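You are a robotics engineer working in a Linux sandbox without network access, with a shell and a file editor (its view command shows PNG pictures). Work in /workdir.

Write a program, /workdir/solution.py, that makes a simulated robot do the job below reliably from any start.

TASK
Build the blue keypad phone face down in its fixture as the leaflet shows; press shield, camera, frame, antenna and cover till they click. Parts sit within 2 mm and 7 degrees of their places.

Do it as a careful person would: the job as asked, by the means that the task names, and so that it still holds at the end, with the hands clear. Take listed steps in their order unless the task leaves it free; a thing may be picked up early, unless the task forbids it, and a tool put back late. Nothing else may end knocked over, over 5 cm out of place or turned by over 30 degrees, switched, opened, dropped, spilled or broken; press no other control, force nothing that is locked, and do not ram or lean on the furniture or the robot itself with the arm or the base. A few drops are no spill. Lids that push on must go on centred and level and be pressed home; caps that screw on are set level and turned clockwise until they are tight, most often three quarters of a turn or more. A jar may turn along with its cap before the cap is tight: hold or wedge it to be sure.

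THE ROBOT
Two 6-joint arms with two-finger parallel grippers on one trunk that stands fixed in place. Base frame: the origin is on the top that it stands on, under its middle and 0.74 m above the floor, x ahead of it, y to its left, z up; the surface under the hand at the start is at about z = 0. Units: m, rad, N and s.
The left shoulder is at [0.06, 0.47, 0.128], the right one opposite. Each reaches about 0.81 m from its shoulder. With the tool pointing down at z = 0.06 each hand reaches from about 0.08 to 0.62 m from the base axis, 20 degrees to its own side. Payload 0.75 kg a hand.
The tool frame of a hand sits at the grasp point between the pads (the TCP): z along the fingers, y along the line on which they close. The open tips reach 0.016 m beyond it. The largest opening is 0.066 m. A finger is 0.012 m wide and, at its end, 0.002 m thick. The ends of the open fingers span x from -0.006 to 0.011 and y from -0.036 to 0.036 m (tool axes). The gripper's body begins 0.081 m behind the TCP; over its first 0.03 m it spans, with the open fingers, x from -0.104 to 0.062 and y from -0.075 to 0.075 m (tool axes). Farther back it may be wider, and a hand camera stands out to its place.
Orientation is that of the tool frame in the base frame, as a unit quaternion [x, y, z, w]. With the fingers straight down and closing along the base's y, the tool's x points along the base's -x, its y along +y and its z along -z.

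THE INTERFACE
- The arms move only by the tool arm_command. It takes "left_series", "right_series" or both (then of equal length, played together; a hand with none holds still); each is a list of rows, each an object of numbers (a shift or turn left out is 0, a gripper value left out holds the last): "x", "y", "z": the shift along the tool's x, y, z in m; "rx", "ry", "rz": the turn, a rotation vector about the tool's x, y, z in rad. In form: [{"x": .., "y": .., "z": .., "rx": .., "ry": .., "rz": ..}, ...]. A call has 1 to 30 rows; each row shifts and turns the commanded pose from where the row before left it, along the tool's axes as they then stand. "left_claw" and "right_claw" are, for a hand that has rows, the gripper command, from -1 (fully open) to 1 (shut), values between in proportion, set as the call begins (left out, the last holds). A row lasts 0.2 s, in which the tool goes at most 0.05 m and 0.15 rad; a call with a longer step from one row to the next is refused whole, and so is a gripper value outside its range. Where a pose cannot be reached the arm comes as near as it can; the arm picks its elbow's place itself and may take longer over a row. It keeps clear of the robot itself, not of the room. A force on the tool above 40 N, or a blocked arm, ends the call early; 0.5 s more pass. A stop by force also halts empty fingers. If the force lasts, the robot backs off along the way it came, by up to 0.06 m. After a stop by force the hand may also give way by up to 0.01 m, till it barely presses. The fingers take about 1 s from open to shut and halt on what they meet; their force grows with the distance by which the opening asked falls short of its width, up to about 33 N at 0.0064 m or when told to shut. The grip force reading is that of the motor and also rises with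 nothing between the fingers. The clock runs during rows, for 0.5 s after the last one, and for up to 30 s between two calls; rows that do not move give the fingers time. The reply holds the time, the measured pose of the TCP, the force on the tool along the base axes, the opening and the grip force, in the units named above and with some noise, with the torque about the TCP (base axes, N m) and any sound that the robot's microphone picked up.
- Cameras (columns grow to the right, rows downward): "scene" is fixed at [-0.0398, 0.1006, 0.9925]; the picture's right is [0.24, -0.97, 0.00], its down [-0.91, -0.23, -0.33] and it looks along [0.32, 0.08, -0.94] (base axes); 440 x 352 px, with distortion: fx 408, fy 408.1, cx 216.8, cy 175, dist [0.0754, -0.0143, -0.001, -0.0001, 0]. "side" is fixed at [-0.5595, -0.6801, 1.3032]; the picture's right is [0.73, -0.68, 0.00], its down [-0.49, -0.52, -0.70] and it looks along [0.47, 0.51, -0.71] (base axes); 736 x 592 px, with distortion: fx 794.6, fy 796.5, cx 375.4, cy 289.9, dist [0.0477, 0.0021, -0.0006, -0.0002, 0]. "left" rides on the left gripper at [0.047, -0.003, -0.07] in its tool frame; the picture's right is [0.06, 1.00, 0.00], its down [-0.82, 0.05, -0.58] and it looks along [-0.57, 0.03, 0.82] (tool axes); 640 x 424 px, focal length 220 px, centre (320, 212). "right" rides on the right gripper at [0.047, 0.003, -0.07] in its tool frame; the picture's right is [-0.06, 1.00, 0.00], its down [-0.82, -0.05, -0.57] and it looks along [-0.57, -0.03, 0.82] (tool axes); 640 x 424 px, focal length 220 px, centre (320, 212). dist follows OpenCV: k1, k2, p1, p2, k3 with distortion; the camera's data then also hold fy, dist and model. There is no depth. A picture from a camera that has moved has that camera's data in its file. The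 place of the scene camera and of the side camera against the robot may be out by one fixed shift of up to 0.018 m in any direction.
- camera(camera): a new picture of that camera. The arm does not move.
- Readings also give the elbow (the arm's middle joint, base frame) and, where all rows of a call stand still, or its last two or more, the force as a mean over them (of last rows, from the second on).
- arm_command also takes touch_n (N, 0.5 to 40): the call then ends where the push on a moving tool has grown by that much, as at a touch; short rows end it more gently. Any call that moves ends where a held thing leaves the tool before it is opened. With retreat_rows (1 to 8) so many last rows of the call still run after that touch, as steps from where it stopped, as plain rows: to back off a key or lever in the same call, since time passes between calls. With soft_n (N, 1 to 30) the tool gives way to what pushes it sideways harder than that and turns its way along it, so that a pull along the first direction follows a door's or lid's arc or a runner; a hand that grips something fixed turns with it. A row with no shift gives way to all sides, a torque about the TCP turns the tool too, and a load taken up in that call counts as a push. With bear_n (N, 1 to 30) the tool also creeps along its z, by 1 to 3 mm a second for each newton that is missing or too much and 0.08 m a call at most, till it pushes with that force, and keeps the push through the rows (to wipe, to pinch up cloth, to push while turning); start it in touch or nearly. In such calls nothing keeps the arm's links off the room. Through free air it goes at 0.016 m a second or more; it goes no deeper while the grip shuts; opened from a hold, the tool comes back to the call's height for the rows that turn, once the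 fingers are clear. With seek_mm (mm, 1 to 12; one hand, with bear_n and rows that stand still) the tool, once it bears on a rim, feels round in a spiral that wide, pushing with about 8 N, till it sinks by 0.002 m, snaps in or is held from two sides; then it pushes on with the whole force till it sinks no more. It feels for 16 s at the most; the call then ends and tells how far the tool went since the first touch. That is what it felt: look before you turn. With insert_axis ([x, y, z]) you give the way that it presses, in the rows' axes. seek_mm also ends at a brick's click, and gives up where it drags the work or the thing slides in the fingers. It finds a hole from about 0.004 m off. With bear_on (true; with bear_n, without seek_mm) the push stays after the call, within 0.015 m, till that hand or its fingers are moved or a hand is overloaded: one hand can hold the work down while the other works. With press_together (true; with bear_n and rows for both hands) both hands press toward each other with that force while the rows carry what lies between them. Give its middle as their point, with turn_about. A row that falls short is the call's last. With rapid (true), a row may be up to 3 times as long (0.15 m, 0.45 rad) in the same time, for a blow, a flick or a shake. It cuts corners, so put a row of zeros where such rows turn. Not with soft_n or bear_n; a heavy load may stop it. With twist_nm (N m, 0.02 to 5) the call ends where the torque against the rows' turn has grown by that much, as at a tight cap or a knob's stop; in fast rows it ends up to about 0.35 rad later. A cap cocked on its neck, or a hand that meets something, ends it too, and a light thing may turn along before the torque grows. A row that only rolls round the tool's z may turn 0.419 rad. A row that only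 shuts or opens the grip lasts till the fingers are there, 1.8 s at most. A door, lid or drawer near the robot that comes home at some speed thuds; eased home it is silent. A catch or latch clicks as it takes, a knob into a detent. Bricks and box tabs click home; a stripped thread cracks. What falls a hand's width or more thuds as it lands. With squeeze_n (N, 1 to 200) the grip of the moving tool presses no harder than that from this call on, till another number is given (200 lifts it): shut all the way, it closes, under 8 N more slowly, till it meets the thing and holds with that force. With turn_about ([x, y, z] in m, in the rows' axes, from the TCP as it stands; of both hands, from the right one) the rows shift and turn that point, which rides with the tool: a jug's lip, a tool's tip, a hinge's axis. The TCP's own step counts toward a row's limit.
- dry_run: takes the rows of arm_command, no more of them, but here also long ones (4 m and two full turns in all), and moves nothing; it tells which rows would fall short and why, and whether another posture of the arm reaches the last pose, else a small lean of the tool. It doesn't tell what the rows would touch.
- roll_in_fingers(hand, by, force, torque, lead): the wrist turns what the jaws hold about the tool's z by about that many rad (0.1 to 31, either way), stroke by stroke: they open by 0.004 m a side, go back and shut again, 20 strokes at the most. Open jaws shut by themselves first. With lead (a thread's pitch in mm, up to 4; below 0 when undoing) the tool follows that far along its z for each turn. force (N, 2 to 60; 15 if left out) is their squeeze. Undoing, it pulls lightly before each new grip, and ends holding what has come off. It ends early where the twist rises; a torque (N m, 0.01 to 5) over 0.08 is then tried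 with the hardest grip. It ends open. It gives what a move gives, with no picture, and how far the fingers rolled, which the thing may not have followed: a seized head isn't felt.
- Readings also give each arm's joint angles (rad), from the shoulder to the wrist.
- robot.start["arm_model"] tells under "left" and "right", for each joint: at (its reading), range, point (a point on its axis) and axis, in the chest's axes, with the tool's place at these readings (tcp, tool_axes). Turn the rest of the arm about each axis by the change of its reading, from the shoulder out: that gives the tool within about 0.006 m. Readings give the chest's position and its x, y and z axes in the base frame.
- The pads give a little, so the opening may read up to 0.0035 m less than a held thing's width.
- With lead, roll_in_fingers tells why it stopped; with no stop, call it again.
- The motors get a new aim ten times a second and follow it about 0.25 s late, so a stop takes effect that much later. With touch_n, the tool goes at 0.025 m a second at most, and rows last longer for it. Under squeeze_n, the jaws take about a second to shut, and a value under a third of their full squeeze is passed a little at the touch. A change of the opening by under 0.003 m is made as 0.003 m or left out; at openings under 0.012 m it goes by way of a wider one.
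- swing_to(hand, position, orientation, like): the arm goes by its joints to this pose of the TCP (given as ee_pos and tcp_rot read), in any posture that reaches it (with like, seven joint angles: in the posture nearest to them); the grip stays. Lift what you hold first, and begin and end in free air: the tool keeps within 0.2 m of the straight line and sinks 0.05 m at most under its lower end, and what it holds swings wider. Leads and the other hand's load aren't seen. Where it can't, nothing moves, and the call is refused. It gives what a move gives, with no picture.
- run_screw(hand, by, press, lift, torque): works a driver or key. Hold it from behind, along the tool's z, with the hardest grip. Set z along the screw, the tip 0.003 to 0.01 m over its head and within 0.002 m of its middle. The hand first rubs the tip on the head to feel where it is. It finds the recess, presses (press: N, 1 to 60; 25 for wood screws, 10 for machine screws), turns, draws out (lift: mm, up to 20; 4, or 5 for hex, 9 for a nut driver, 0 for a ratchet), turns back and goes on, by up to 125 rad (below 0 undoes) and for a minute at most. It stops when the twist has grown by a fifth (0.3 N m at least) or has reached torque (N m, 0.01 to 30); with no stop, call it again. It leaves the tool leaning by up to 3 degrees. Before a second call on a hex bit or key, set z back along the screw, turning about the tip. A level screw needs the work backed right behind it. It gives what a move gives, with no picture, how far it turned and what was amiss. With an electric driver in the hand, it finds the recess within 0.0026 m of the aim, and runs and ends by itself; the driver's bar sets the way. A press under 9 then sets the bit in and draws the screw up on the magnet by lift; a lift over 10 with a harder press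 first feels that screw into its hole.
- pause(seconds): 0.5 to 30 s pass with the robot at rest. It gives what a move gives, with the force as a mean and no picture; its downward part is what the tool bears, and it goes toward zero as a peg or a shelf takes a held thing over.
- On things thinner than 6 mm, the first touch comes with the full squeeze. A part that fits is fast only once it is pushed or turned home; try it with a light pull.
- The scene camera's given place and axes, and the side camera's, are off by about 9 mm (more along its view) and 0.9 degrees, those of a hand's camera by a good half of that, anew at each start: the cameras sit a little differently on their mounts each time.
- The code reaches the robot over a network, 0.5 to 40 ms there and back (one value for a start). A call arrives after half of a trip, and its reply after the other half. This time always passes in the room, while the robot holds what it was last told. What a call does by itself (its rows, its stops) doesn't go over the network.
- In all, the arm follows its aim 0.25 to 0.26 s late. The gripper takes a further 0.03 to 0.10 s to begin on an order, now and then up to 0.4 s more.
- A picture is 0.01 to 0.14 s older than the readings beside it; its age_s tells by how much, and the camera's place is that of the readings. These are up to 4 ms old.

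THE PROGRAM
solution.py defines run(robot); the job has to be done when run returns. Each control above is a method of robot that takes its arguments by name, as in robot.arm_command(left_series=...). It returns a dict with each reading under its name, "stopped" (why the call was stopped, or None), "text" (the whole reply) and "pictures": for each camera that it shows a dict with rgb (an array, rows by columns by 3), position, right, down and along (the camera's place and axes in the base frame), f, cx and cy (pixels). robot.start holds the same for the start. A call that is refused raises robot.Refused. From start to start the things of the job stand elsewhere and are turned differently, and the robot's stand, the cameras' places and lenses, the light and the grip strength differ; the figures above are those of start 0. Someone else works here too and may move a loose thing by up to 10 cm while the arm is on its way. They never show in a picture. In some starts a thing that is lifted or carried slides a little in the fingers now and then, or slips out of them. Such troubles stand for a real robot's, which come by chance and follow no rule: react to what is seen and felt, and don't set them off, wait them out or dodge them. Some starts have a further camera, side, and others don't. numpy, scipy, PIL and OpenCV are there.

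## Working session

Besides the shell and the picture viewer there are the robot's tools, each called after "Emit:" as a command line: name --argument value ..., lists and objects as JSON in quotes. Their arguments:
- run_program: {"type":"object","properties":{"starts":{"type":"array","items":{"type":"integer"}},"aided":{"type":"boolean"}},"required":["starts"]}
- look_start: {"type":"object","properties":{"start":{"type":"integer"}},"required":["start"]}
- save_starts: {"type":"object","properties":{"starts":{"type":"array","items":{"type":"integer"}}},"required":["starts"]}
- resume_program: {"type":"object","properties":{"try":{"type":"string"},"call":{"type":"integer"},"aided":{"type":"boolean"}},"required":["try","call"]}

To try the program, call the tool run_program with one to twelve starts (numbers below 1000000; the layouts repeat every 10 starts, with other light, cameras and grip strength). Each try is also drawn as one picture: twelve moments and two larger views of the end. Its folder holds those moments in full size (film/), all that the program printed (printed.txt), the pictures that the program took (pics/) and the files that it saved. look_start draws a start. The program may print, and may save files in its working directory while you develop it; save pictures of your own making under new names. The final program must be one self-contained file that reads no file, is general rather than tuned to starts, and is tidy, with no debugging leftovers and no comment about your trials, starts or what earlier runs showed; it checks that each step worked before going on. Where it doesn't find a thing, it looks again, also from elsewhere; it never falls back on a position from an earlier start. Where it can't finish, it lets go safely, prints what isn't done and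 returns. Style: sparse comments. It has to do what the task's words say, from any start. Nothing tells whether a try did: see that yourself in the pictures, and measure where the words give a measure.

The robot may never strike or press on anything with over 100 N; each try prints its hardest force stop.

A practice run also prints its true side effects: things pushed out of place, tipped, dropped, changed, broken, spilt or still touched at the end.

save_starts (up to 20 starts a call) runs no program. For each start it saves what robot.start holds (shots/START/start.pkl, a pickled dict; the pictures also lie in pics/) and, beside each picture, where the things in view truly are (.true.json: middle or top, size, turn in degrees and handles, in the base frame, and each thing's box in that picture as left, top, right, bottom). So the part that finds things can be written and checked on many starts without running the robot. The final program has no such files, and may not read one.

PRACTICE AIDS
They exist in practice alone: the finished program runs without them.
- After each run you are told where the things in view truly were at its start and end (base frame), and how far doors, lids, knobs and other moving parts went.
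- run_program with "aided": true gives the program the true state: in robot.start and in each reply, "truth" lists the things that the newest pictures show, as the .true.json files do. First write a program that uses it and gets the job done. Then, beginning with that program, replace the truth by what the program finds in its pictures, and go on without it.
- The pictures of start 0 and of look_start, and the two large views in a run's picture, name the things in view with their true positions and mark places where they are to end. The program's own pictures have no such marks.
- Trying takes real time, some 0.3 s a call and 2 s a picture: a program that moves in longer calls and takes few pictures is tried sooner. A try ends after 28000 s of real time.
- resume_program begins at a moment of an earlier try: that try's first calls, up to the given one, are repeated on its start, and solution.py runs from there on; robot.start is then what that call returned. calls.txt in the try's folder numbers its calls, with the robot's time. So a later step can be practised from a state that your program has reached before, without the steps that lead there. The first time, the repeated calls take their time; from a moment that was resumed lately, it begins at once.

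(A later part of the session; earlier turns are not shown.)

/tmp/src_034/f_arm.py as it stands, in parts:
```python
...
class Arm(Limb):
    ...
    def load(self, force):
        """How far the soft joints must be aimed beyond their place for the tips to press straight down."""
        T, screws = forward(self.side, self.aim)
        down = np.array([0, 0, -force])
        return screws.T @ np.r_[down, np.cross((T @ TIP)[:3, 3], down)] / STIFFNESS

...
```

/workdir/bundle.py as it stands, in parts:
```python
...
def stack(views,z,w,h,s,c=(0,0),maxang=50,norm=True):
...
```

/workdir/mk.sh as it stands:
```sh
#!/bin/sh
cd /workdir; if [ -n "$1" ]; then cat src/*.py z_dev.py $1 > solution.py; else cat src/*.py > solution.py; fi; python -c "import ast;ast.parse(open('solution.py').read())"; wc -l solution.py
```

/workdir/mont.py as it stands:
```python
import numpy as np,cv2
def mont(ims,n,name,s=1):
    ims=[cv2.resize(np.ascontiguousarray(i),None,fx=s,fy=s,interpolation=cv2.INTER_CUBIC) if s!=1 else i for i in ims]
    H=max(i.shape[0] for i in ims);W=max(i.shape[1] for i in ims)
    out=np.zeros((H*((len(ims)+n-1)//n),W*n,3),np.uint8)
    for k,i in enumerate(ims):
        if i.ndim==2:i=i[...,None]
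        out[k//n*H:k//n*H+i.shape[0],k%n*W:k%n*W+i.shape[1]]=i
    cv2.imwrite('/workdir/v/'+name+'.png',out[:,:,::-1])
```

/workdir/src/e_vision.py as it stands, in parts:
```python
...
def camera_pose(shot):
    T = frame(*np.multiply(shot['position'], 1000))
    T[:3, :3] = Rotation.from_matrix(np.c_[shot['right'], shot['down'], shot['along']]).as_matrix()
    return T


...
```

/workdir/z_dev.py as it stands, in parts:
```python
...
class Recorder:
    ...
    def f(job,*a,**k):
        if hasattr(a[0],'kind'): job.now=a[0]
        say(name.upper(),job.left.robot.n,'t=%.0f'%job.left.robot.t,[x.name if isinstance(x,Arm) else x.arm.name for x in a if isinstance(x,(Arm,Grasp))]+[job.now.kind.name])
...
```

```bash
cd /workdir && for s in 7 9 6; do echo == $s; sed -n '/^INSTALL/,$p' runs/040_start$s/dev.txt | grep -E "choose|grip|release|settle|^#|PLACE|SEATED|NUDGE" | cut -c1-170 | head -24; done
```

```text
== 7
  choose left [35.   27.2   3.83  0.   12.    0.  ] 1.5 11.5 0.8316467632710374
  grip 41 11.5 ->11.2 0.1
  settle 47 True 1 [ 0.35  0.11 -0.4   0.06  0.05 -0.38] F [ 2.3 -3.9 -1.4] sag [ 1.47  4.33 -0.44 -2.42  0.46  0.17]
  grip 48 0 ->0.5 33.1
PLACE 50 t=80 ['left', 'front shell']
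  settle 56 True 1 [-0.14 -0.46  0.    0.03 -0.05 -0.18] F [ 3.4 -5.8 -1.9] sag [ -1.04 -11.86   4.09   1.37  -6.39   0.79]
  release [-0.22 -0.35  0.   -0.01 -0.05 -0.19] F [ 3.4 -5.8 -1.9]
  grip 57 3.8 ->2.9 0.1
SEATED 58 t=91 ['front shell']
  grip 60 66 ->65.7 0.1
  grip 65 66 ->65.7 0.0
  grip 66 66 ->65.4 0.1
== 9
  choose left [35.   27.2   3.83  0.   12.    0.  ] 1.5 11.5 0.8316467632710374
  grip 38 11.5 ->16.5 0.1
  settle 44 True 1 [ 0.09 -0.34  0.21 -0.11 -0.05 -0.21] F [ 2.7 -2.5 -0.5] sag [ 0.39  8.73  0.02 -0.7  -1.21 -1.72]
  grip 45 0 ->0.9 12.5
PLACE 47 t=75 ['left', 'front shell']
  settle 53 True 1 [ 0.17 -0.26 -0.01  0.17  0.2   0.11] F [ 2.3 -5.4 -1.9] sag [ 0.15 -8.61  3.73  2.85 -3.89 -2.99]
  release [ 0.19 -0.29 -0.01  0.19  0.2   0.07] F [ 2.3 -5.4 -1.9]
  grip 54 4.2 ->3.7 0.1
SEATED 55 t=86 ['front shell']
  grip 57 66 ->66.0 0.2
  grip 62 66 ->66.0 0.1
  grip 63 66 ->66.0 0.1
== 6
  choose left [35.   27.2   3.83  0.   12.    0.  ] 1.5 11.5 0.8316467632710374
  grip 45 11.5 ->11.8 0.0
  settle 52 True 1 [-1.08 -0.35  0.01  0.17  0.15  0.07] F [ 2.5 -4.1 -0.1] sag [ 0.74  0.13  1.56  7.17  1.38 -1.42]
  grip 53 0 ->0.4 33.3
PLACE 55 t=83 ['left', 'front shell']
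  settle 61 True 1 [-0.17 -0.15  0.63 -0.1  -0.1  -0.13] F [ 2.1 -4.4 -0.7] sag [ -1.67 -17.39   7.75  10.68  -9.74  -3.11]
  release [-0.09 -0.09  0.65 -0.12 -0.1  -0.11] F [ 2.1 -4.4 -0.7]
  grip 62 3.7 ->2.7 0.1
SEATED 63 t=94 ['front shell']
  grip 65 66 ->66.1 0.1
  grip 70 66 ->66.1 0.1
  grip 71 66 ->65.7 0.0
```

```bash
cd /workdir && ./mk.sh && cp solution.py /tmp/final_041.py && cp -r src /tmp/src_041 && awk 'length>120' solution.py | wc -l; grep -nE "open\(|pickle|truth|import os|import time|imwrite|np\.load|start [0-9]|trial[s ]" solution.py | head; python -m pyflakes solution.py 2>&1 | head; md5sum solution.py
```

```text
1539 solution.py
0
106:        """Runs the trial on each option from the same knowledge, keeps the best outcome and gives its score."""
python3.13: No module named pyflakes
53e378b1e8da20d1a442d5306df73582  solution.py
```

Emit:
run_program --starts '[1010,1121,1232,1343,1454,1565,1676,1787,1898,1909,2047,2152]'

```text
start 1010: the program ran to its end; ended at 861 s after 632 calls; force stops 0; side effects: none; picture: runs/041_start1010/film.png
truly, at the start (base frame, m): front shell middle [0.216, 0.339, 0.018], turned -75.0 degrees; green main board middle [0.298, 0.358, 0.015], turned -79.0 degrees; display module middle [0.109, 0.008, 0.015], turned -88.0 degrees; key sheet middle [0.108, -0.084, 0.016], turned -94.0 degrees; earpiece middle [0.178, 0.021, 0.015], turned -91.0 degrees; microphone middle [0.177, -0.023, 0.015], turned -91.0 degrees; ringer speaker middle [0.238, 0.016, 0.016], turned -91.0 degrees; vibration motor middle [0.237, -0.04, 0.016], turned -91.0 degrees; torch lamp middle [0.236, -0.09, 0.016], turned -91.0 degrees; white battery middle [0.306, -0.073, 0.016], turned -88.0 degrees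; shield can middle [0.176, -0.073, 0.015], turned -87.0 degrees; camera module middle [0.175, -0.121, 0.018], turned -91.0 degrees; inner frame middle [0.38, 0.377, 0.011], turned -76.0 degrees; antenna block middle [0.308, 0.015, 0.016], turned -94.0 degrees; back cover middle [0.462, 0.396, 0.011], turned -78.0 degrees; parts board middle [0.211, -0.045, 0.007], turned -91.0 degrees
truly, at the end (base frame, m): front shell middle [0.31, 0.17, 0.013], turned -90.0 degrees; green main board middle [0.31, 0.171, 0.016], turned -90.0 degrees; display module middle [0.31, 0.141, 0.012], turned -90.0 degrees; key sheet middle [0.31, 0.197, 0.011], turned -90.0 degrees; earpiece middle [0.31, 0.112, 0.012], turned -90.0 degrees; microphone middle [0.31, 0.231, 0.012], turned -90.0 degrees; ringer speaker middle [0.297, 0.141, 0.023], turned -101.0 degrees; vibration motor middle [0.324, 0.142, 0.023], turned -66.0 degrees; torch lamp middle [0.326, 0.113, 0.023], turned -90.0 degrees; white battery middle [0.31, 0.187, 0.023], turned -90.0 degrees; shield can middle [0.31, 0.155, 0.017], turned -90.0 degrees; camera module middle [0.31, 0.122, 0.021], turned -90.0 degrees; inner frame middle [0.31, 0.17, 0.018], turned -90.0 degrees; antenna block middle [0.31, 0.227, 0.023], turned -90.0 degrees; back cover middle [0.31, 0.17, 0.025], turned -90.0 degrees; brown mailer left wall top middle [0.308, -0.387, 0.002], turned to 0.0 degrees (shut 90.0, open 0.0)
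truly, parts that move: brown mailer left wall top turns from 90 (shut) to 0 (open) degrees: 0 at the start, 0 to 0 on the way, 0 at the end; brown mailer left inner wall turns from 90 (shut) to 0 (open) degrees: 0 at the start, 0 to 0 on the way, 0 at the end; brown mailer left front ear turns from 90 (shut) to 0 (open) degrees: -0 at the start, -0 to -0 on the way, -0 at the end; brown mailer left outer wall turns from 90 (shut) to 0 (open) degrees: -0 at the start, -0 to -0 on the way, -0 at the end
The phone is built.

start 1121: the program ran to its end; ended at 1032 s after 753 calls; force stops 0; side effects: none; picture: runs/041_start1121/film.png
truly, at the start (base frame, m): front shell middle [0.211, 0.334, 0.018], turned -67.0 degrees; green main board middle [0.289, 0.365, 0.015], turned -71.0 degrees; display module middle [0.226, -0.075, 0.015], turned -57.0 degrees; key sheet middle [0.272, -0.154, 0.016], turned -63.0 degrees; earpiece middle [0.278, -0.029, 0.015], turned -60.0 degrees; microphone middle [0.3, -0.067, 0.015], turned -60.0 degrees; ringer speaker middle [0.332, -0.002, 0.016], turned -60.0 degrees; vibration motor middle [0.36, -0.051, 0.016], turned -60.0 degrees; torch lamp middle [0.385, -0.094, 0.016], turned -60.0 degrees; white battery middle [0.437, -0.043, 0.016], turned -57.0 degrees; shield can middle [0.325, -0.11, 0.015], turned -56.0 degrees; camera module middle [0.349, -0.152, 0.018], turned -60.0 degrees; inner frame middle [0.367, 0.395, 0.011], turned -68.0 degrees; antenna block middle [0.393, 0.033, 0.016], turned -63.0 degrees; back cover middle [0.446, 0.425, 0.011], turned -70.0 degrees; parts board middle [0.34, -0.069, 0.007], turned -60.0 degrees
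truly, at the end (base frame, m): front shell middle [0.31, 0.17, 0.013], turned -90.0 degrees; green main board middle [0.311, 0.17, 0.016], turned -90.0 degrees; display module middle [0.311, 0.14, 0.012], turned -90.0 degrees; key sheet middle [0.31, 0.197, 0.011], turned -90.0 degrees; microphone middle [0.311, 0.23, 0.012], turned -90.0 degrees; ringer speaker middle [0.298, 0.142, 0.023], turned -90.0 degrees; vibration motor middle [0.324, 0.141, 0.023], turned -91.0 degrees; torch lamp middle [0.326, 0.112, 0.023], turned -90.0 degrees; white battery middle [0.31, 0.187, 0.023], turned -90.0 degrees; shield can middle [0.311, 0.154, 0.017], turned -90.0 degrees; camera module middle [0.311, 0.121, 0.021], turned -90.0 degrees; inner frame middle [0.31, 0.17, 0.018], turned -90.0 degrees; antenna block middle [0.31, 0.227, 0.023], turned -90.0 degrees; back cover middle [0.31, 0.17, 0.025], turned -90.0 degrees; brown mailer left front ear middle [0.222, -0.43, 0.002], turned to -0.0 degrees (shut 90.0, open 0.0); brown mailer left wall top middle [0.308, -0.387, 0.002], turned to 0.0 degrees (shut 90.0, open 0.0)
truly, parts that move: brown mailer left wall top turns from 90 (shut) to 0 (open) degrees: 0 at the start, 0 to 0 on the way, 0 at the end; brown mailer left front ear turns from 90 (shut) to 0 (open) degrees: -0 at the start, -0 to -0 on the way, -0 at the end; brown mailer left inner wall turns from 90 (shut) to 0 (open) degrees: 0 at the start, 0 to 0 on the way, 0 at the end; brown mailer left outer wall turns from 90 (shut) to 0 (open) degrees: -0 at the start, -0 to -0 on the way, -0 at the end
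The phone is built.

start 1232: the program ran to its end; ended at 959 s after 730 calls; force stops 0; side effects: none; picture: runs/041_start1232/film.png
truly, at the start (base frame, m): front shell middle [0.231, 0.444, 0.018], turned -89.0 degrees; green main board middle [0.315, 0.442, 0.015], turned -93.0 degrees; display module middle [0.159, -0.067, 0.015], turned -74.0 degrees; key sheet middle [0.18, -0.156, 0.016], turned -80.0 degrees; earpiece middle [0.222, -0.038, 0.015], turned -77.0 degrees; microphone middle [0.232, -0.081, 0.015], turned -77.0 degrees; ringer speaker middle [0.281, -0.028, 0.016], turned -77.0 degrees; vibration motor middle [0.294, -0.083, 0.016], turned -77.0 degrees; torch lamp middle [0.305, -0.131, 0.016], turned -77.0 degrees; white battery middle [0.369, -0.098, 0.016], turned -74.0 degrees; shield can middle [0.243, -0.129, 0.015], turned -73.0 degrees; camera module middle [0.254, -0.176, 0.018], turned -77.0 degrees; inner frame middle [0.399, 0.441, 0.011], turned -90.0 degrees; antenna block middle [0.349, -0.012, 0.016], turned -80.0 degrees; back cover middle [0.483, 0.439, 0.011], turned -92.0 degrees; parts board middle [0.27, -0.094, 0.007], turned -77.0 degrees
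truly, at the end (base frame, m): front shell middle [0.31, 0.17, 0.013], turned -90.0 degrees; green main board middle [0.31, 0.17, 0.016], turned -90.0 degrees; display module middle [0.31, 0.14, 0.012], turned -90.0 degrees; key sheet middle [0.31, 0.196, 0.011], turned -90.0 degrees; earpiece middle [0.31, 0.111, 0.012], turned -90.0 degrees; microphone middle [0.31, 0.23, 0.012], turned -90.0 degrees; ringer speaker middle [0.297, 0.141, 0.023], turned -98.0 degrees; vibration motor middle [0.323, 0.142, 0.022], turned -90.0 degrees; torch lamp middle [0.325, 0.112, 0.023], turned -90.0 degrees; white battery middle [0.31, 0.187, 0.023], turned -90.0 degrees; shield can middle [0.31, 0.154, 0.017], turned -90.0 degrees; camera module middle [0.31, 0.121, 0.021], turned -90.0 degrees; inner frame middle [0.31, 0.17, 0.018], turned -90.0 degrees; antenna block middle [0.31, 0.227, 0.023], turned -90.0 degrees; back cover middle [0.31, 0.17, 0.025], turned -90.0 degrees; brown mailer left wall top middle [0.308, -0.387, 0.002], turned to 0.0 degrees (shut 90.0, open 0.0)
truly, parts that move: brown mailer left wall top turns from 90 (shut) to 0 (open) degrees: 0 at the start, 0 to 0 on the way, 0 at the end; brown mailer left front ear turns from 90 (shut) to 0 (open) degrees: -0 at the start, -0 to -0 on the way, -0 at the end
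the key sheet slipped out of the fingers: looking for it
The phone is built.

start 1343: the program ran to its end; ended at 913 s after 693 calls; force stops 0; side effects: none; picture: runs/041_start1343/film.png
truly, at the start (base frame, m): front shell middle [0.22, 0.403, 0.018], turned -103.0 degrees; green main board middle [0.301, 0.381, 0.015], turned -107.0 degrees; display module middle [0.231, 0.047, 0.015], turned -113.0 degrees; key sheet middle [0.19, -0.036, 0.016], turned -119.0 degrees; earpiece middle [0.298, 0.029, 0.015], turned -116.0 degrees; microphone middle [0.279, -0.01, 0.015], turned -116.0 degrees; ringer speaker middle [0.35, 0.0, 0.016], turned -116.0 degrees; vibration motor middle [0.326, -0.051, 0.016], turned -116.0 degrees; torch lamp middle [0.304, -0.096, 0.016], turned -116.0 degrees; white battery middle [0.375, -0.11, 0.016], turned -113.0 degrees; shield can middle [0.257, -0.055, 0.015], turned -112.0 degrees; camera module middle [0.236, -0.098, 0.018], turned -116.0 degrees; inner frame middle [0.382, 0.359, 0.011], turned -104.0 degrees; antenna block middle [0.413, -0.031, 0.016], turned -119.0 degrees; back cover middle [0.463, 0.337, 0.011], turned -106.0 degrees; parts board middle [0.3, -0.045, 0.007], turned -116.0 degrees
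truly, at the end (base frame, m): front shell middle [0.31, 0.17, 0.013], turned -90.0 degrees; green main board middle [0.31, 0.17, 0.016], turned -90.0 degrees; display module middle [0.31, 0.14, 0.012], turned -90.0 degrees; key sheet middle [0.31, 0.196, 0.011], turned -90.0 degrees; earpiece middle [0.31, 0.112, 0.012], turned -91.0 degrees; microphone middle [0.311, 0.23, 0.012], turned -90.0 degrees; ringer speaker middle [0.297, 0.141, 0.023], turned -89.0 degrees; vibration motor middle [0.324, 0.141, 0.023], turned -91.0 degrees; torch lamp middle [0.326, 0.112, 0.023], turned -90.0 degrees; white battery middle [0.31, 0.187, 0.023], turned -90.0 degrees; shield can middle [0.31, 0.154, 0.017], turned -90.0 degrees; camera module middle [0.31, 0.121, 0.021], turned -90.0 degrees; inner frame middle [0.31, 0.17, 0.018], turned -90.0 degrees; antenna block middle [0.31, 0.227, 0.023], turned -90.0 degrees; back cover middle [0.31, 0.17, 0.025], turned -90.0 degrees; brown mailer left front ear middle [0.222, -0.43, 0.002], turned to -0.0 degrees (shut 90.0, open 0.0)
truly, parts that move: brown mailer left wall top turns from 90 (shut) to 0 (open) degrees: 0 at the start, 0 to 0 on the way, 0 at the end; brown mailer left front ear turns from 90 (shut) to 0 (open) degrees: -0 at the start, -0 to -0 on the way, -0 at the end
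The phone is built.

start 1454: the program ran to its end; ended at 953 s after 704 calls; force stops 0; side effects: none; picture: runs/041_start1454/film.png
truly, at the start (base frame, m): front shell middle [0.231, 0.371, 0.018], turned -83.0 degrees; green main board middle [0.315, 0.379, 0.015], turned -87.0 degrees; display module middle [0.227, -0.057, 0.015], turned -82.0 degrees; key sheet middle [0.235, -0.149, 0.016], turned -88.0 degrees; earpiece middle [0.293, -0.037, 0.015], turned -85.0 degrees; microphone middle [0.297, -0.081, 0.015], turned -85.0 degrees; ringer speaker middle [0.353, -0.035, 0.016], turned -85.0 degrees; vibration motor middle [0.359, -0.091, 0.016], turned -85.0 degrees; torch lamp middle [0.363, -0.141, 0.016], turned -85.0 degrees; white battery middle [0.431, -0.117, 0.016], turned -82.0 degrees; shield can middle [0.302, -0.13, 0.015], turned -81.0 degrees; camera module middle [0.306, -0.178, 0.018], turned -85.0 degrees; inner frame middle [0.398, 0.387, 0.011], turned -84.0 degrees; antenna block middle [0.423, -0.029, 0.016], turned -88.0 degrees; back cover middle [0.482, 0.395, 0.011], turned -86.0 degrees; parts board middle [0.333, -0.099, 0.007], turned -85.0 degrees
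truly, at the end (base frame, m): front shell middle [0.31, 0.17, 0.013], turned -90.0 degrees; green main board middle [0.31, 0.17, 0.016], turned -90.0 degrees; display module middle [0.31, 0.14, 0.012], turned -90.0 degrees; key sheet middle [0.31, 0.196, 0.011], turned -90.0 degrees; earpiece middle [0.31, 0.111, 0.012], turned -90.0 degrees; microphone middle [0.311, 0.23, 0.012], turned -90.0 degrees; ringer speaker middle [0.298, 0.141, 0.023], turned -90.0 degrees; vibration motor middle [0.325, 0.141, 0.022], turned -91.0 degrees; torch lamp middle [0.326, 0.112, 0.023], turned -90.0 degrees; white battery middle [0.311, 0.187, 0.023], turned -90.0 degrees; shield can middle [0.31, 0.154, 0.017], turned -91.0 degrees; camera module middle [0.31, 0.121, 0.021], turned -90.0 degrees; inner frame middle [0.31, 0.17, 0.018], turned -90.0 degrees; antenna block middle [0.31, 0.227, 0.023], turned -90.0 degrees; back cover middle [0.31, 0.17, 0.025], turned -90.0 degrees; brown mailer left wall top middle [0.308, -0.387, 0.002], turned to 0.0 degrees (shut 90.0, open 0.0)
truly, parts that move: brown mailer left wall top turns from 90 (shut) to 0 (open) degrees: 0 at the start, 0 to 0 on the way, 0 at the end; brown mailer left inner wall turns from 90 (shut) to 0 (open) degrees: 0 at the start, 0 to 0 on the way, 0 at the end; brown mailer left front ear turns from 90 (shut) to 0 (open) degrees: -0 at the start, -0 to -0 on the way, -0 at the end
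The phone is built.

start 1565: the program ran to its end; ended at 873 s after 614 calls; force stops 0; side effects: none; picture: runs/041_start1565/film.png
truly, at the start (base frame, m): front shell middle [0.222, 0.368, 0.018], turned -97.0 degrees; green main board middle [0.305, 0.355, 0.015], turned -101.0 degrees; display module middle [0.246, 0.024, 0.015], turned -90.0 degrees; key sheet middle [0.24, -0.068, 0.016], turned -96.0 degrees; earpiece middle [0.314, 0.034, 0.015], turned -93.0 degrees; microphone middle [0.312, -0.01, 0.015], turned -93.0 degrees; ringer speaker middle [0.374, 0.026, 0.016], turned -93.0 degrees; vibration motor middle [0.371, -0.03, 0.016], turned -93.0 degrees; torch lamp middle [0.368, -0.08, 0.016], turned -93.0 degrees; white battery middle [0.439, -0.066, 0.016], turned -90.0 degrees; shield can middle [0.309, -0.06, 0.015], turned -89.0 degrees; camera module middle [0.306, -0.108, 0.018], turned -93.0 degrees; inner frame middle [0.388, 0.342, 0.011], turned -98.0 degrees; antenna block middle [0.444, 0.022, 0.016], turned -96.0 degrees; back cover middle [0.471, 0.329, 0.011], turned -100.0 degrees; parts board middle [0.345, -0.034, 0.007], turned -93.0 degrees
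truly, at the end (base frame, m): front shell middle [0.31, 0.17, 0.013], turned -90.0 degrees; green main board middle [0.31, 0.17, 0.016], turned -90.0 degrees; display module middle [0.31, 0.14, 0.012], turned -90.0 degrees; key sheet middle [0.31, 0.196, 0.011], turned -90.0 degrees; earpiece middle [0.31, 0.111, 0.012], turned -90.0 degrees; microphone middle [0.31, 0.23, 0.012], turned -90.0 degrees; ringer speaker middle [0.297, 0.142, 0.023], turned -90.0 degrees; vibration motor middle [0.324, 0.142, 0.023], turned -90.0 degrees; torch lamp middle [0.326, 0.113, 0.023], turned -90.0 degrees; shield can middle [0.31, 0.154, 0.017], turned 90.0 degrees; camera module middle [0.31, 0.121, 0.021], turned -91.0 degrees; inner frame middle [0.31, 0.17, 0.018], turned -90.0 degrees; antenna block middle [0.31, 0.227, 0.023], turned -89.0 degrees; back cover middle [0.31, 0.17, 0.025], turned -90.0 degrees; brown mailer left wall top middle [0.308, -0.387, 0.002], turned to 0.0 degrees (shut 90.0, open 0.0); brown mailer left front ear middle [0.222, -0.43, 0.002], turned to -0.0 degrees (shut 90.0, open 0.0)
truly, parts that move: brown mailer left wall top turns from 90 (shut) to 0 (open) degrees: 0 at the start, 0 to 0 on the way, 0 at the end; brown mailer left inner wall turns from 90 (shut) to 0 (open) degrees: 0 at the start, 0 to 0 on the way, 0 at the end; brown mailer left front ear turns from 90 (shut) to 0 (open) degrees: -0 at the start, -0 to -0 on the way, -0 at the end
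the shield slipped out of the fingers: looking for it
The phone is built.

start 1676: the program ran to its end; ended at 808 s after 604 calls; force stops 0; side effects: none; picture: runs/041_start1676/film.png
truly, at the start (base frame, m): front shell middle [0.219, 0.4, 0.018], turned -98.0 degrees; green main board middle [0.302, 0.385, 0.015], turned -102.0 degrees; display module middle [0.169, 0.027, 0.015], turned -108.0 degrees; key sheet middle [0.136, -0.058, 0.016], turned -114.0 degrees; earpiece middle [0.238, 0.016, 0.015], turned -111.0 degrees; microphone middle [0.221, -0.025, 0.015], turned -111.0 degrees; ringer speaker middle [0.292, -0.01, 0.016], turned -111.0 degrees; vibration motor middle [0.271, -0.062, 0.016], turned -111.0 degrees; torch lamp middle [0.253, -0.109, 0.016], turned -111.0 degrees; white battery middle [0.325, -0.117, 0.016], turned -108.0 degrees; shield can middle [0.203, -0.072, 0.015], turned -107.0 degrees; camera module middle [0.186, -0.117, 0.018], turned -111.0 degrees; inner frame middle [0.384, 0.37, 0.011], turned -99.0 degrees; antenna block middle [0.357, -0.036, 0.016], turned -114.0 degrees; back cover middle [0.467, 0.355, 0.011], turned -101.0 degrees; parts board middle [0.245, -0.058, 0.007], turned -111.0 degrees
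truly, at the end (base frame, m): front shell middle [0.31, 0.17, 0.013], turned -90.0 degrees; green main board middle [0.309, 0.171, 0.016], turned -90.0 degrees; display module middle [0.309, 0.141, 0.012], turned -90.0 degrees; key sheet middle [0.31, 0.197, 0.011], turned -90.0 degrees; earpiece middle [0.31, 0.112, 0.012], turned -90.0 degrees; microphone middle [0.31, 0.231, 0.012], turned -90.0 degrees; ringer speaker middle [0.297, 0.141, 0.023], turned -89.0 degrees; vibration motor middle [0.323, 0.142, 0.023], turned -90.0 degrees; torch lamp middle [0.325, 0.113, 0.023], turned -90.0 degrees; white battery middle [0.31, 0.187, 0.023], turned -90.0 degrees; shield can middle [0.309, 0.155, 0.017], turned -89.0 degrees; camera module middle [0.309, 0.122, 0.021], turned -88.0 degrees; inner frame middle [0.31, 0.17, 0.018], turned -90.0 degrees; antenna block middle [0.31, 0.227, 0.023], turned -90.0 degrees; back cover middle [0.31, 0.17, 0.025], turned -90.0 degrees; brown mailer left wall top middle [0.308, -0.387, 0.002], turned to 0.0 degrees (shut 90.0, open 0.0)
truly, parts that move: brown mailer left wall top turns from 90 (shut) to 0 (open) degrees: 0 at the start, 0 to 0 on the way, 0 at the end
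The phone is built.

start 1787: the program ran to its end; ended at 966 s after 741 calls; force stops 0; side effects: none; picture: runs/041_start1787/film.png
truly, at the start (base frame, m): front shell middle [0.22, 0.421, 0.018], turned -89.0 degrees; green main board middle [0.304, 0.42, 0.015], turned -93.0 degrees; display module middle [0.179, -0.046, 0.015], turned -90.0 degrees; key sheet middle [0.174, -0.138, 0.016], turned -96.0 degrees; earpiece middle [0.248, -0.036, 0.015], turned -93.0 degrees; microphone middle [0.245, -0.08, 0.015], turned -93.0 degrees; ringer speaker middle [0.307, -0.043, 0.016], turned -93.0 degrees; vibration motor middle [0.304, -0.099, 0.016], turned -93.0 degrees; torch lamp middle [0.302, -0.149, 0.016], turned -93.0 degrees; white battery middle [0.373, -0.135, 0.016], turned -90.0 degrees; shield can middle [0.243, -0.13, 0.015], turned -89.0 degrees; camera module middle [0.24, -0.178, 0.018], turned -93.0 degrees; inner frame middle [0.388, 0.419, 0.011], turned -90.0 degrees; antenna block middle [0.377, -0.047, 0.016], turned -96.0 degrees; back cover middle [0.472, 0.418, 0.011], turned -92.0 degrees; parts board middle [0.278, -0.104, 0.007], turned -93.0 degrees
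truly, at the end (base frame, m): front shell middle [0.31, 0.17, 0.013], turned -90.0 degrees; green main board middle [0.31, 0.17, 0.016], turned -90.0 degrees; display module middle [0.31, 0.14, 0.012], turned -89.0 degrees; key sheet middle [0.31, 0.196, 0.011], turned -90.0 degrees; earpiece middle [0.31, 0.111, 0.012], turned -90.0 degrees; microphone middle [0.31, 0.23, 0.012], turned -90.0 degrees; ringer speaker middle [0.298, 0.14, 0.023], turned -91.0 degrees; vibration motor middle [0.324, 0.141, 0.022], turned -88.0 degrees; torch lamp middle [0.326, 0.112, 0.023], turned -90.0 degrees; white battery middle [0.31, 0.186, 0.023], turned -90.0 degrees; shield can middle [0.31, 0.154, 0.017], turned -89.0 degrees; camera module middle [0.31, 0.121, 0.021], turned -90.0 degrees; inner frame middle [0.31, 0.17, 0.018], turned -90.0 degrees; antenna block middle [0.31, 0.226, 0.023], turned -89.0 degrees; back cover middle [0.31, 0.17, 0.025], turned -90.0 degrees; brown mailer left wall top middle [0.308, -0.387, 0.002], turned to 0.0 degrees (shut 90.0, open 0.0)
truly, parts that move: brown mailer left wall top turns from 90 (shut) to 0 (open) degrees: 0 at the start, 0 to 0 on the way, 0 at the end; brown mailer left inner wall turns from 90 (shut) to 0 (open) degrees: 0 at the start, 0 to 0 on the way, 0 at the end
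The phone is built.

start 1898: the program ran to its end; ended at 978 s after 713 calls; force stops 0; side effects: none; picture: runs/041_start1898/film.png
truly, at the start (base frame, m): front shell middle [0.225, 0.344, 0.018], turned -81.0 degrees; green main board middle [0.308, 0.354, 0.015], turned -85.0 degrees; display module middle [0.207, -0.031, 0.015], turned -98.0 degrees; key sheet middle [0.189, -0.121, 0.016], turned -104.0 degrees; earpiece middle [0.277, -0.031, 0.015], turned -101.0 degrees; microphone middle [0.268, -0.074, 0.015], turned -101.0 degrees; ringer speaker middle [0.335, -0.046, 0.016], turned -101.0 degrees; vibration motor middle [0.324, -0.101, 0.016], turned -101.0 degrees; torch lamp middle [0.314, -0.15, 0.016], turned -101.0 degrees; white battery middle [0.386, -0.147, 0.016], turned -98.0 degrees; shield can middle [0.258, -0.123, 0.015], turned -97.0 degrees; camera module middle [0.249, -0.17, 0.018], turned -101.0 degrees; inner frame middle [0.391, 0.364, 0.011], turned -82.0 degrees; antenna block middle [0.404, -0.06, 0.016], turned -104.0 degrees; back cover middle [0.475, 0.375, 0.011], turned -84.0 degrees; parts board middle [0.297, -0.102, 0.007], turned -101.0 degrees
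truly, at the end (base frame, m): front shell middle [0.31, 0.17, 0.013], turned -90.0 degrees; green main board middle [0.31, 0.17, 0.016], turned -90.0 degrees; display module middle [0.31, 0.14, 0.012], turned -90.0 degrees; key sheet middle [0.31, 0.196, 0.011], turned -90.0 degrees; earpiece middle [0.31, 0.111, 0.012], turned -90.0 degrees; ringer speaker middle [0.298, 0.141, 0.023], turned -91.0 degrees; white battery middle [0.31, 0.186, 0.023], turned -90.0 degrees; shield can middle [0.31, 0.154, 0.017], turned -90.0 degrees; camera module middle [0.31, 0.121, 0.021], turned -90.0 degrees; inner frame middle [0.31, 0.17, 0.018], turned -90.0 degrees; back cover middle [0.31, 0.17, 0.025], turned -90.0 degrees; brown mailer left wall top middle [0.308, -0.387, 0.002], turned to 0.0 degrees (shut 90.0, open 0.0); brown mailer left inner wall middle [0.308, -0.354, 0.002], turned to 0.0 degrees (shut 90.0, open 0.0); brown mailer left front ear middle [0.222, -0.43, 0.002], turned to -0.0 degrees (shut 90.0, open 0.0); brown mailer left outer wall middle [0.308, -0.421, 0.002], turned to -0.0 degrees (shut 90.0, open 0.0); parts board middle [0.35, 0.359, 0.007], turned -83.0 degrees
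truly, parts that move: brown mailer left wall top turns from 90 (shut) to 0 (open) degrees: 0 at the start, 0 to 0 on the way, 0 at the end; brown mailer left inner wall turns from 90 (shut) to 0 (open) degrees: 0 at the start, 0 to 0 on the way, 0 at the end; brown mailer left front ear turns from 90 (shut) to 0 (open) degrees: -0 at the start, -0 to -0 on the way, -0 at the end; brown mailer left outer wall turns from 90 (shut) to 0 (open) degrees: -0 at the start, -0 to -0 on the way, -0 at the end
The phone is built.

start 1909: the program ran to its end; ended at 890 s after 683 calls; force stops 0; side effects: none; picture: runs/041_start1909/film.png
truly, at the start (base frame, m): front shell middle [0.229, 0.43, 0.018], turned -96.0 degrees; green main board middle [0.312, 0.418, 0.015], turned -100.0 degrees; display module middle [0.224, -0.045, 0.015], turned -69.0 degrees; key sheet middle [0.253, -0.132, 0.016], turned -75.0 degrees; earpiece middle [0.284, -0.01, 0.015], turned -72.0 degrees; microphone middle [0.298, -0.052, 0.015], turned -72.0 degrees; ringer speaker middle [0.343, 0.005, 0.016], turned -72.0 degrees; vibration motor middle [0.36, -0.049, 0.016], turned -72.0 degrees; torch lamp middle [0.376, -0.096, 0.016], turned -72.0 degrees; white battery middle [0.437, -0.057, 0.016], turned -69.0 degrees; shield can middle [0.314, -0.1, 0.015], turned -68.0 degrees; camera module middle [0.329, -0.145, 0.018], turned -72.0 degrees; inner frame middle [0.395, 0.405, 0.011], turned -97.0 degrees; antenna block middle [0.409, 0.026, 0.016], turned -75.0 degrees; back cover middle [0.479, 0.393, 0.011], turned -99.0 degrees; brown mailer left back ear middle [0.394, -0.43, 0.002], turned to 0.0 degrees (shut 90.0, open 0.0)
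truly, at the end (base frame, m): front shell middle [0.31, 0.17, 0.013], turned -90.0 degrees; green main board middle [0.31, 0.171, 0.016], turned -90.0 degrees; display module middle [0.31, 0.141, 0.012], turned -90.0 degrees; key sheet middle [0.31, 0.197, 0.011], turned -90.0 degrees; earpiece middle [0.31, 0.112, 0.012], turned -90.0 degrees; microphone middle [0.31, 0.231, 0.012], turned -92.0 degrees; ringer speaker middle [0.297, 0.142, 0.023], turned -86.0 degrees; vibration motor middle [0.324, 0.142, 0.023], turned -101.0 degrees; torch lamp middle [0.326, 0.112, 0.023], turned -90.0 degrees; white battery middle [0.31, 0.187, 0.023], turned -90.0 degrees; shield can middle [0.31, 0.155, 0.017], turned -90.0 degrees; camera module middle [0.31, 0.122, 0.021], turned -90.0 degrees; inner frame middle [0.31, 0.17, 0.018], turned -90.0 degrees; antenna block middle [0.31, 0.227, 0.023], turned -90.0 degrees; back cover middle [0.31, 0.17, 0.025], turned -90.0 degrees; brown mailer left wall top middle [0.308, -0.387, 0.002], turned to 0.0 degrees (shut 90.0, open 0.0)
truly, parts that move: brown mailer left back ear turns from 90 (shut) to 0 (open) degrees: 0 at the start, 0 to 0 on the way, 0 at the end; brown mailer left wall top turns from 90 (shut) to 0 (open) degrees: 0 at the start, 0 to 0 on the way, 0 at the end
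The phone is built.

start 2047: the program ran to its end; ended at 1235 s after 834 calls; force stops 0; side effects: none; picture: runs/041_start2047/film.png
truly, at the start (base frame, m): front shell middle [0.22, 0.421, 0.018], turned -89.0 degrees; green main board middle [0.304, 0.42, 0.015], turned -93.0 degrees; display module middle [0.179, -0.046, 0.015], turned -90.0 degrees; key sheet middle [0.174, -0.138, 0.016], turned -96.0 degrees; microphone middle [0.245, -0.08, 0.015], turned -93.0 degrees; ringer speaker middle [0.307, -0.043, 0.016], turned -93.0 degrees; vibration motor middle [0.304, -0.099, 0.016], turned -93.0 degrees; torch lamp middle [0.302, -0.149, 0.016], turned -93.0 degrees; white battery middle [0.373, -0.135, 0.016], turned -90.0 degrees; shield can middle [0.243, -0.13, 0.015], turned -89.0 degrees; camera module middle [0.24, -0.178, 0.018], turned -93.0 degrees; inner frame middle [0.388, 0.419, 0.011], turned -90.0 degrees; antenna block middle [0.377, -0.047, 0.016], turned -96.0 degrees; back cover middle [0.472, 0.418, 0.011], turned -92.0 degrees; parts board middle [0.278, -0.104, 0.007], turned -93.0 degrees; parts board middle [0.346, 0.42, 0.007], turned -91.0 degrees
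truly, at the end (base frame, m): front shell middle [0.31, 0.17, 0.013], turned -90.0 degrees; green main board middle [0.31, 0.171, 0.016], turned -90.0 degrees; display module middle [0.31, 0.141, 0.012], turned -90.0 degrees; key sheet middle [0.31, 0.197, 0.011], turned -90.0 degrees; microphone middle [0.31, 0.231, 0.012], turned 90.0 degrees; ringer speaker middle [0.298, 0.141, 0.023], turned -90.0 degrees; vibration motor middle [0.324, 0.142, 0.023], turned -71.0 degrees; torch lamp middle [0.326, 0.112, 0.023], turned -90.0 degrees; white battery middle [0.309, 0.187, 0.023], turned -90.0 degrees; shield can middle [0.31, 0.155, 0.017], turned -89.0 degrees; camera module middle [0.31, 0.122, 0.021], turned -89.0 degrees; inner frame middle [0.31, 0.17, 0.018], turned -90.0 degrees; antenna block middle [0.31, 0.227, 0.023], turned -90.0 degrees; back cover middle [0.31, 0.17, 0.025], turned -90.0 degrees; brown mailer left wall top middle [0.308, -0.387, 0.002], turned to 0.0 degrees (shut 90.0, open 0.0); brown mailer left inner wall middle [0.308, -0.354, 0.002], turned to 0.0 degrees (shut 90.0, open 0.0)
truly, parts that move: brown mailer left wall top turns from 90 (shut) to 0 (open) degrees: 0 at the start, 0 to 0 on the way, 0 at the end; brown mailer left front ear turns from 90 (shut) to 0 (open) degrees: -0 at the start, -0 to -0 on the way, -0 at the end; brown mailer left inner wall turns from 90 (shut) to 0 (open) degrees: 0 at the start, 0 to 0 on the way, 0 at the end
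the microphone slipped out of the fingers: looking for it
the microphone is not where it was: looking for it
the back cover is not where it was: looking for it
The phone is built.

start 2152: the program ran to its end; ended at 1037 s after 782 calls; force stops 0; side effects: none; picture: runs/041_start2152/film.png
truly, at the start (base frame, m): front shell middle [0.231, 0.444, 0.018], turned -89.0 degrees; green main board middle [0.315, 0.442, 0.015], turned -93.0 degrees; display module middle [0.159, -0.067, 0.015], turned -74.0 degrees; key sheet middle [0.18, -0.156, 0.016], turned -80.0 degrees; earpiece middle [0.222, -0.038, 0.015], turned -77.0 degrees; microphone middle [0.232, -0.081, 0.015], turned -77.0 degrees; ringer speaker middle [0.281, -0.028, 0.016], turned -77.0 degrees; vibration motor middle [0.294, -0.083, 0.016], turned -77.0 degrees; torch lamp middle [0.305, -0.131, 0.016], turned -77.0 degrees; white battery middle [0.369, -0.098, 0.016], turned -74.0 degrees; shield can middle [0.243, -0.129, 0.015], turned -73.0 degrees; camera module middle [0.254, -0.176, 0.018], turned -77.0 degrees; inner frame middle [0.399, 0.441, 0.011], turned -90.0 degrees; antenna block middle [0.349, -0.012, 0.016], turned -80.0 degrees; back cover middle [0.483, 0.439, 0.011], turned -92.0 degrees; parts board middle [0.27, -0.094, 0.007], turned -77.0 degrees
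truly, at the end (base frame, m): front shell middle [0.31, 0.17, 0.013], turned -90.0 degrees; green main board middle [0.31, 0.171, 0.016], turned -90.0 degrees; display module middle [0.31, 0.141, 0.012], turned -90.0 degrees; key sheet middle [0.31, 0.196, 0.011], turned -90.0 degrees; earpiece middle [0.31, 0.112, 0.012], turned -90.0 degrees; microphone middle [0.31, 0.231, 0.012], turned -90.0 degrees; ringer speaker middle [0.297, 0.142, 0.023], turned -90.0 degrees; vibration motor middle [0.324, 0.142, 0.023], turned -88.0 degrees; torch lamp middle [0.326, 0.112, 0.023], turned -90.0 degrees; white battery middle [0.309, 0.188, 0.023], turned -90.0 degrees; shield can middle [0.31, 0.155, 0.017], turned -90.0 degrees; camera module middle [0.31, 0.122, 0.021], turned -90.0 degrees; inner frame middle [0.31, 0.17, 0.018], turned -90.0 degrees; antenna block middle [0.31, 0.227, 0.023], turned -90.0 degrees; back cover middle [0.31, 0.17, 0.025], turned -90.0 degrees; brown mailer left wall top middle [0.308, -0.387, 0.002], turned to 0.0 degrees (shut 90.0, open 0.0)
truly, parts that move: brown mailer left wall top turns from 90 (shut) to 0 (open) degrees: 0 at the start, 0 to 0 on the way, 0 at the end; brown mailer left front ear turns from 90 (shut) to 0 (open) degrees: -0 at the start, -0 to -0 on the way, -0 at the end; brown mailer left inner wall turns from 90 (shut) to 0 (open) degrees: 0 at the start, 0 to 0 on the way, 0 at the end
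The phone is built.
```

```bash
cd /workdir && md5sum solution.py /tmp/final_041.py && ls runs/041_start1898 && ls runs/041_start1898/pics | wc -l && ls runs/041_start1898/pics | tail -24 | tr '\n' ' ' && echo && tail -5 runs/041_start1898/calls.txt | cut -c1-200; cat show.py crop.py
```

```text
53e378b1e8da20d1a442d5306df73582  solution.py
53e378b1e8da20d1a442d5306df73582  /tmp/final_041.py
calls.txt
film
film.png
pics
printed.txt
solution.py
400
726_left.json 726_left.png 728_left.json 728_left.png 730_left.json 730_left.png 733_left.json 733_left.png 736_left.json 736_left.png 739_left.json 739_left.png 742_left.json 742_left.png 745_left.json 745_left.png 748_left.json 748_left.png 753_left.json 753_left.png 755_left.json 755_left.png 760_left.json 760_left.png 
709 970.4 s arm_command
710 972.0 s arm_command
711 974.5 s arm_command
712 976.5 s arm_command
713 977.6 s arm_command
"show.py name cols run call... : raw pictures"
import sys,pickle,glob,cv2,numpy as np
from mont import mont
name,cols,run=sys.argv[1],int(sys.argv[2]),sys.argv[3];want=list(map(int,sys.argv[4:]));ims={}
with open(glob.glob(f'/workdir/runs/{run}/calls.pkl')[0],'rb') as f:
    pickle.load(f)
    for n in range(1,max(want)+1):
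        c,k,r=pickle.load(f)
        if n in want:
            im=cv2.imdecode(next(iter(r['pictures'].values()))['rgb'],1);im=np.uint8(255*(im/255)**.75);cv2.putText(im,str(n),(4,16),0,.6,(255,0,255),2);ims[n]=im
mont([ims[n] for n in want],cols,name)
"crop.py name part cols half run:call... : picture and rendering round a part"
from ds import *
S=shapes();name,part,cols,half=sys.argv[1],sys.argv[2],int(sys.argv[3]),float(sys.argv[4]);ims=[];D={}
for a in sys.argv[5:]:
    run,n=a.split(':')
    if run not in D: D[run]=looks(run)
    L=D[run][int(n)];w,pic,B=scene(L,S,sorted(set(L['bodies'])|{part}))
    T=pic.seen_pose(B[part]);c=moved(T,(0,0,S[part].top/2));u,v=pic.project(c);r=half*pic.f/c[2];s=75/r
    M=np.array([[s,0,75-s*u],[0,s,75-s*v]]);im=cv2.warpAffine(pic.rgb,M,(150,150),flags=cv2.INTER_CUBIC)
    big=Picture.__new__(Picture);big.__dict__=dict(pic.__dict__);big.f=pic.f*s;big.centre=pic.centre*s+M[:,2];big.size=np.array([150,150]);big.teal=cv2.warpAffine(np.uint8(pic.teal),M,(150,150))>0
    col,own,k,_=render(big,list(B.values()),2);mod=np.full((150,150,3),200,np.float32);mod[k[1]:k[1]+len(col),k[0]:k[0]+col.shape[1]]=col
    mod[big.fingers()>0]=45
    o=np.uint8(255*(np.clip(np.vstack([im,mod]),0,255)/255)**.65);cv2.putText(o,a[4:].replace('start',''),(2,12),0,.4,(255,0,255),1);ims.append(o)
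mont(ims,cols,name)
```

View /workdir/runs/041_start1898/film.png

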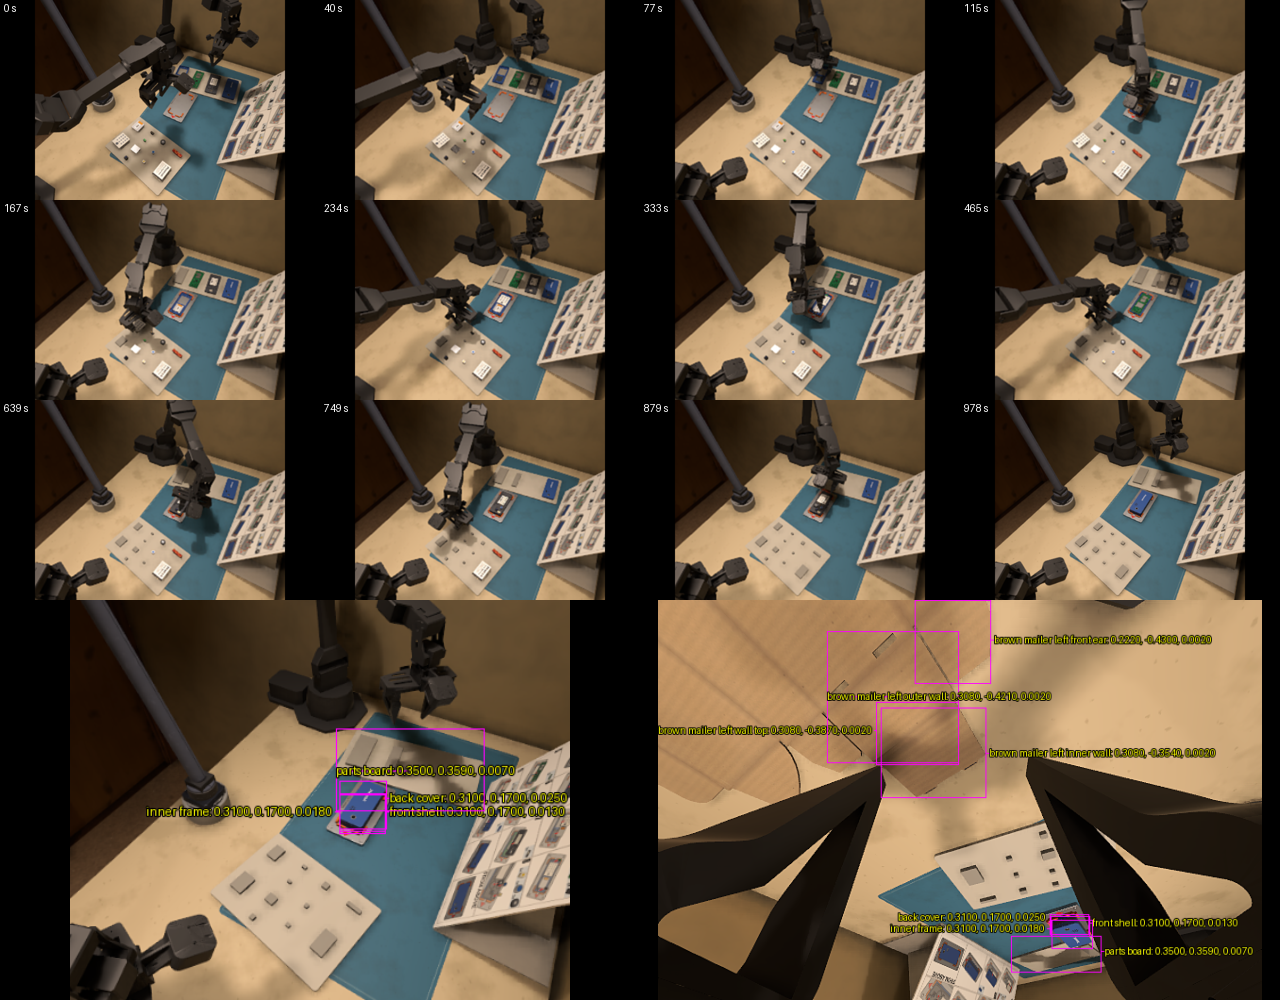

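```bash
cd /workdir && cat runs/041_start1898/pics/760_left.json | head -c 600; echo; cat > lastviews.py <<'E'
"lastviews.py out run... : plan views of the phone just before the main board and the cover are fetched"
import sys,glob,json,cv2,numpy as np
rows=[]
for run in sys.argv[2:]:
    fs=sorted(glob.glob(f'runs/{run}/pics/*_left.json'),key=lambda f:int(f.split('/')[-1].split('_')[0]))
    J=[json.load(open(f)) for f in fs];P=np.array([j['position'] for j in J])
    far=(P[:,1]>.29)&(P[:,2]<.15)
    starts=[i for i in range(1,len(P)) if far[i] and not far[i-1]]
    print(run,[fs[i].split('/')[-1][:4] for i in starts])
    tiles=[]
    big=[i for i in starts if i>20]
    for i,z in ((big[0],.012),(big[-1],.024)):
        for k in (i-2,i-1):
            j=J[k];im=cv2.imread(fs[k][:-4]+'png')
            y,x=np.meshgrid(np.linspace(.25,.09,480),np.linspace(.35,.27,240))
            d=np.stack([x,y,np.full_like(x,z)],-1)-j['position']
            w=d@np.array(j['along']);f=j.get('f',j.get('fx'))
            t=cv2.remap(im,np.float32(d@np.array(j['right'])/w*f+j['cx']),np.float32(d@np.array(j['down'])/w*f+j['cy']),cv2.INTER_CUBIC)
            t=np.uint8(255*(t/255)**.7);cv2.putText(t,run[9:]+':'+fs[k].split('/')[-1][:4],(2,14),0,.5,(255,0,255),1);tiles.append(t)
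    rows.append(np.hstack(tiles))
cv2.imwrite(sys.argv[1],np.vstack(rows))
E
python lastviews.py /tmp/hidden.png 041_start1121 041_start1565 041_start1898 041_start2047
```

```text
{"position": [0.3111, 0.2116, 0.1213], "right": [1.0, 0.0016, 0.009], "down": [-0.0034, -0.8436, 0.537], "along": [0.0085, -0.537, -0.8435], "f": 220.4, "cx": 320.0, "cy": 212.0, "age_s": 0.037}
041_start1121 ['050_', '307_', '494_', '770_']
041_start1565 ['046_', '201_', '362_', '634_']
041_start1898 ['053_', '278_', '439_', '736_']
041_start2047 ['081_', '255_', '278_', '301_', '321_', '335_', '414_', '564_', '832_', '859_']
```

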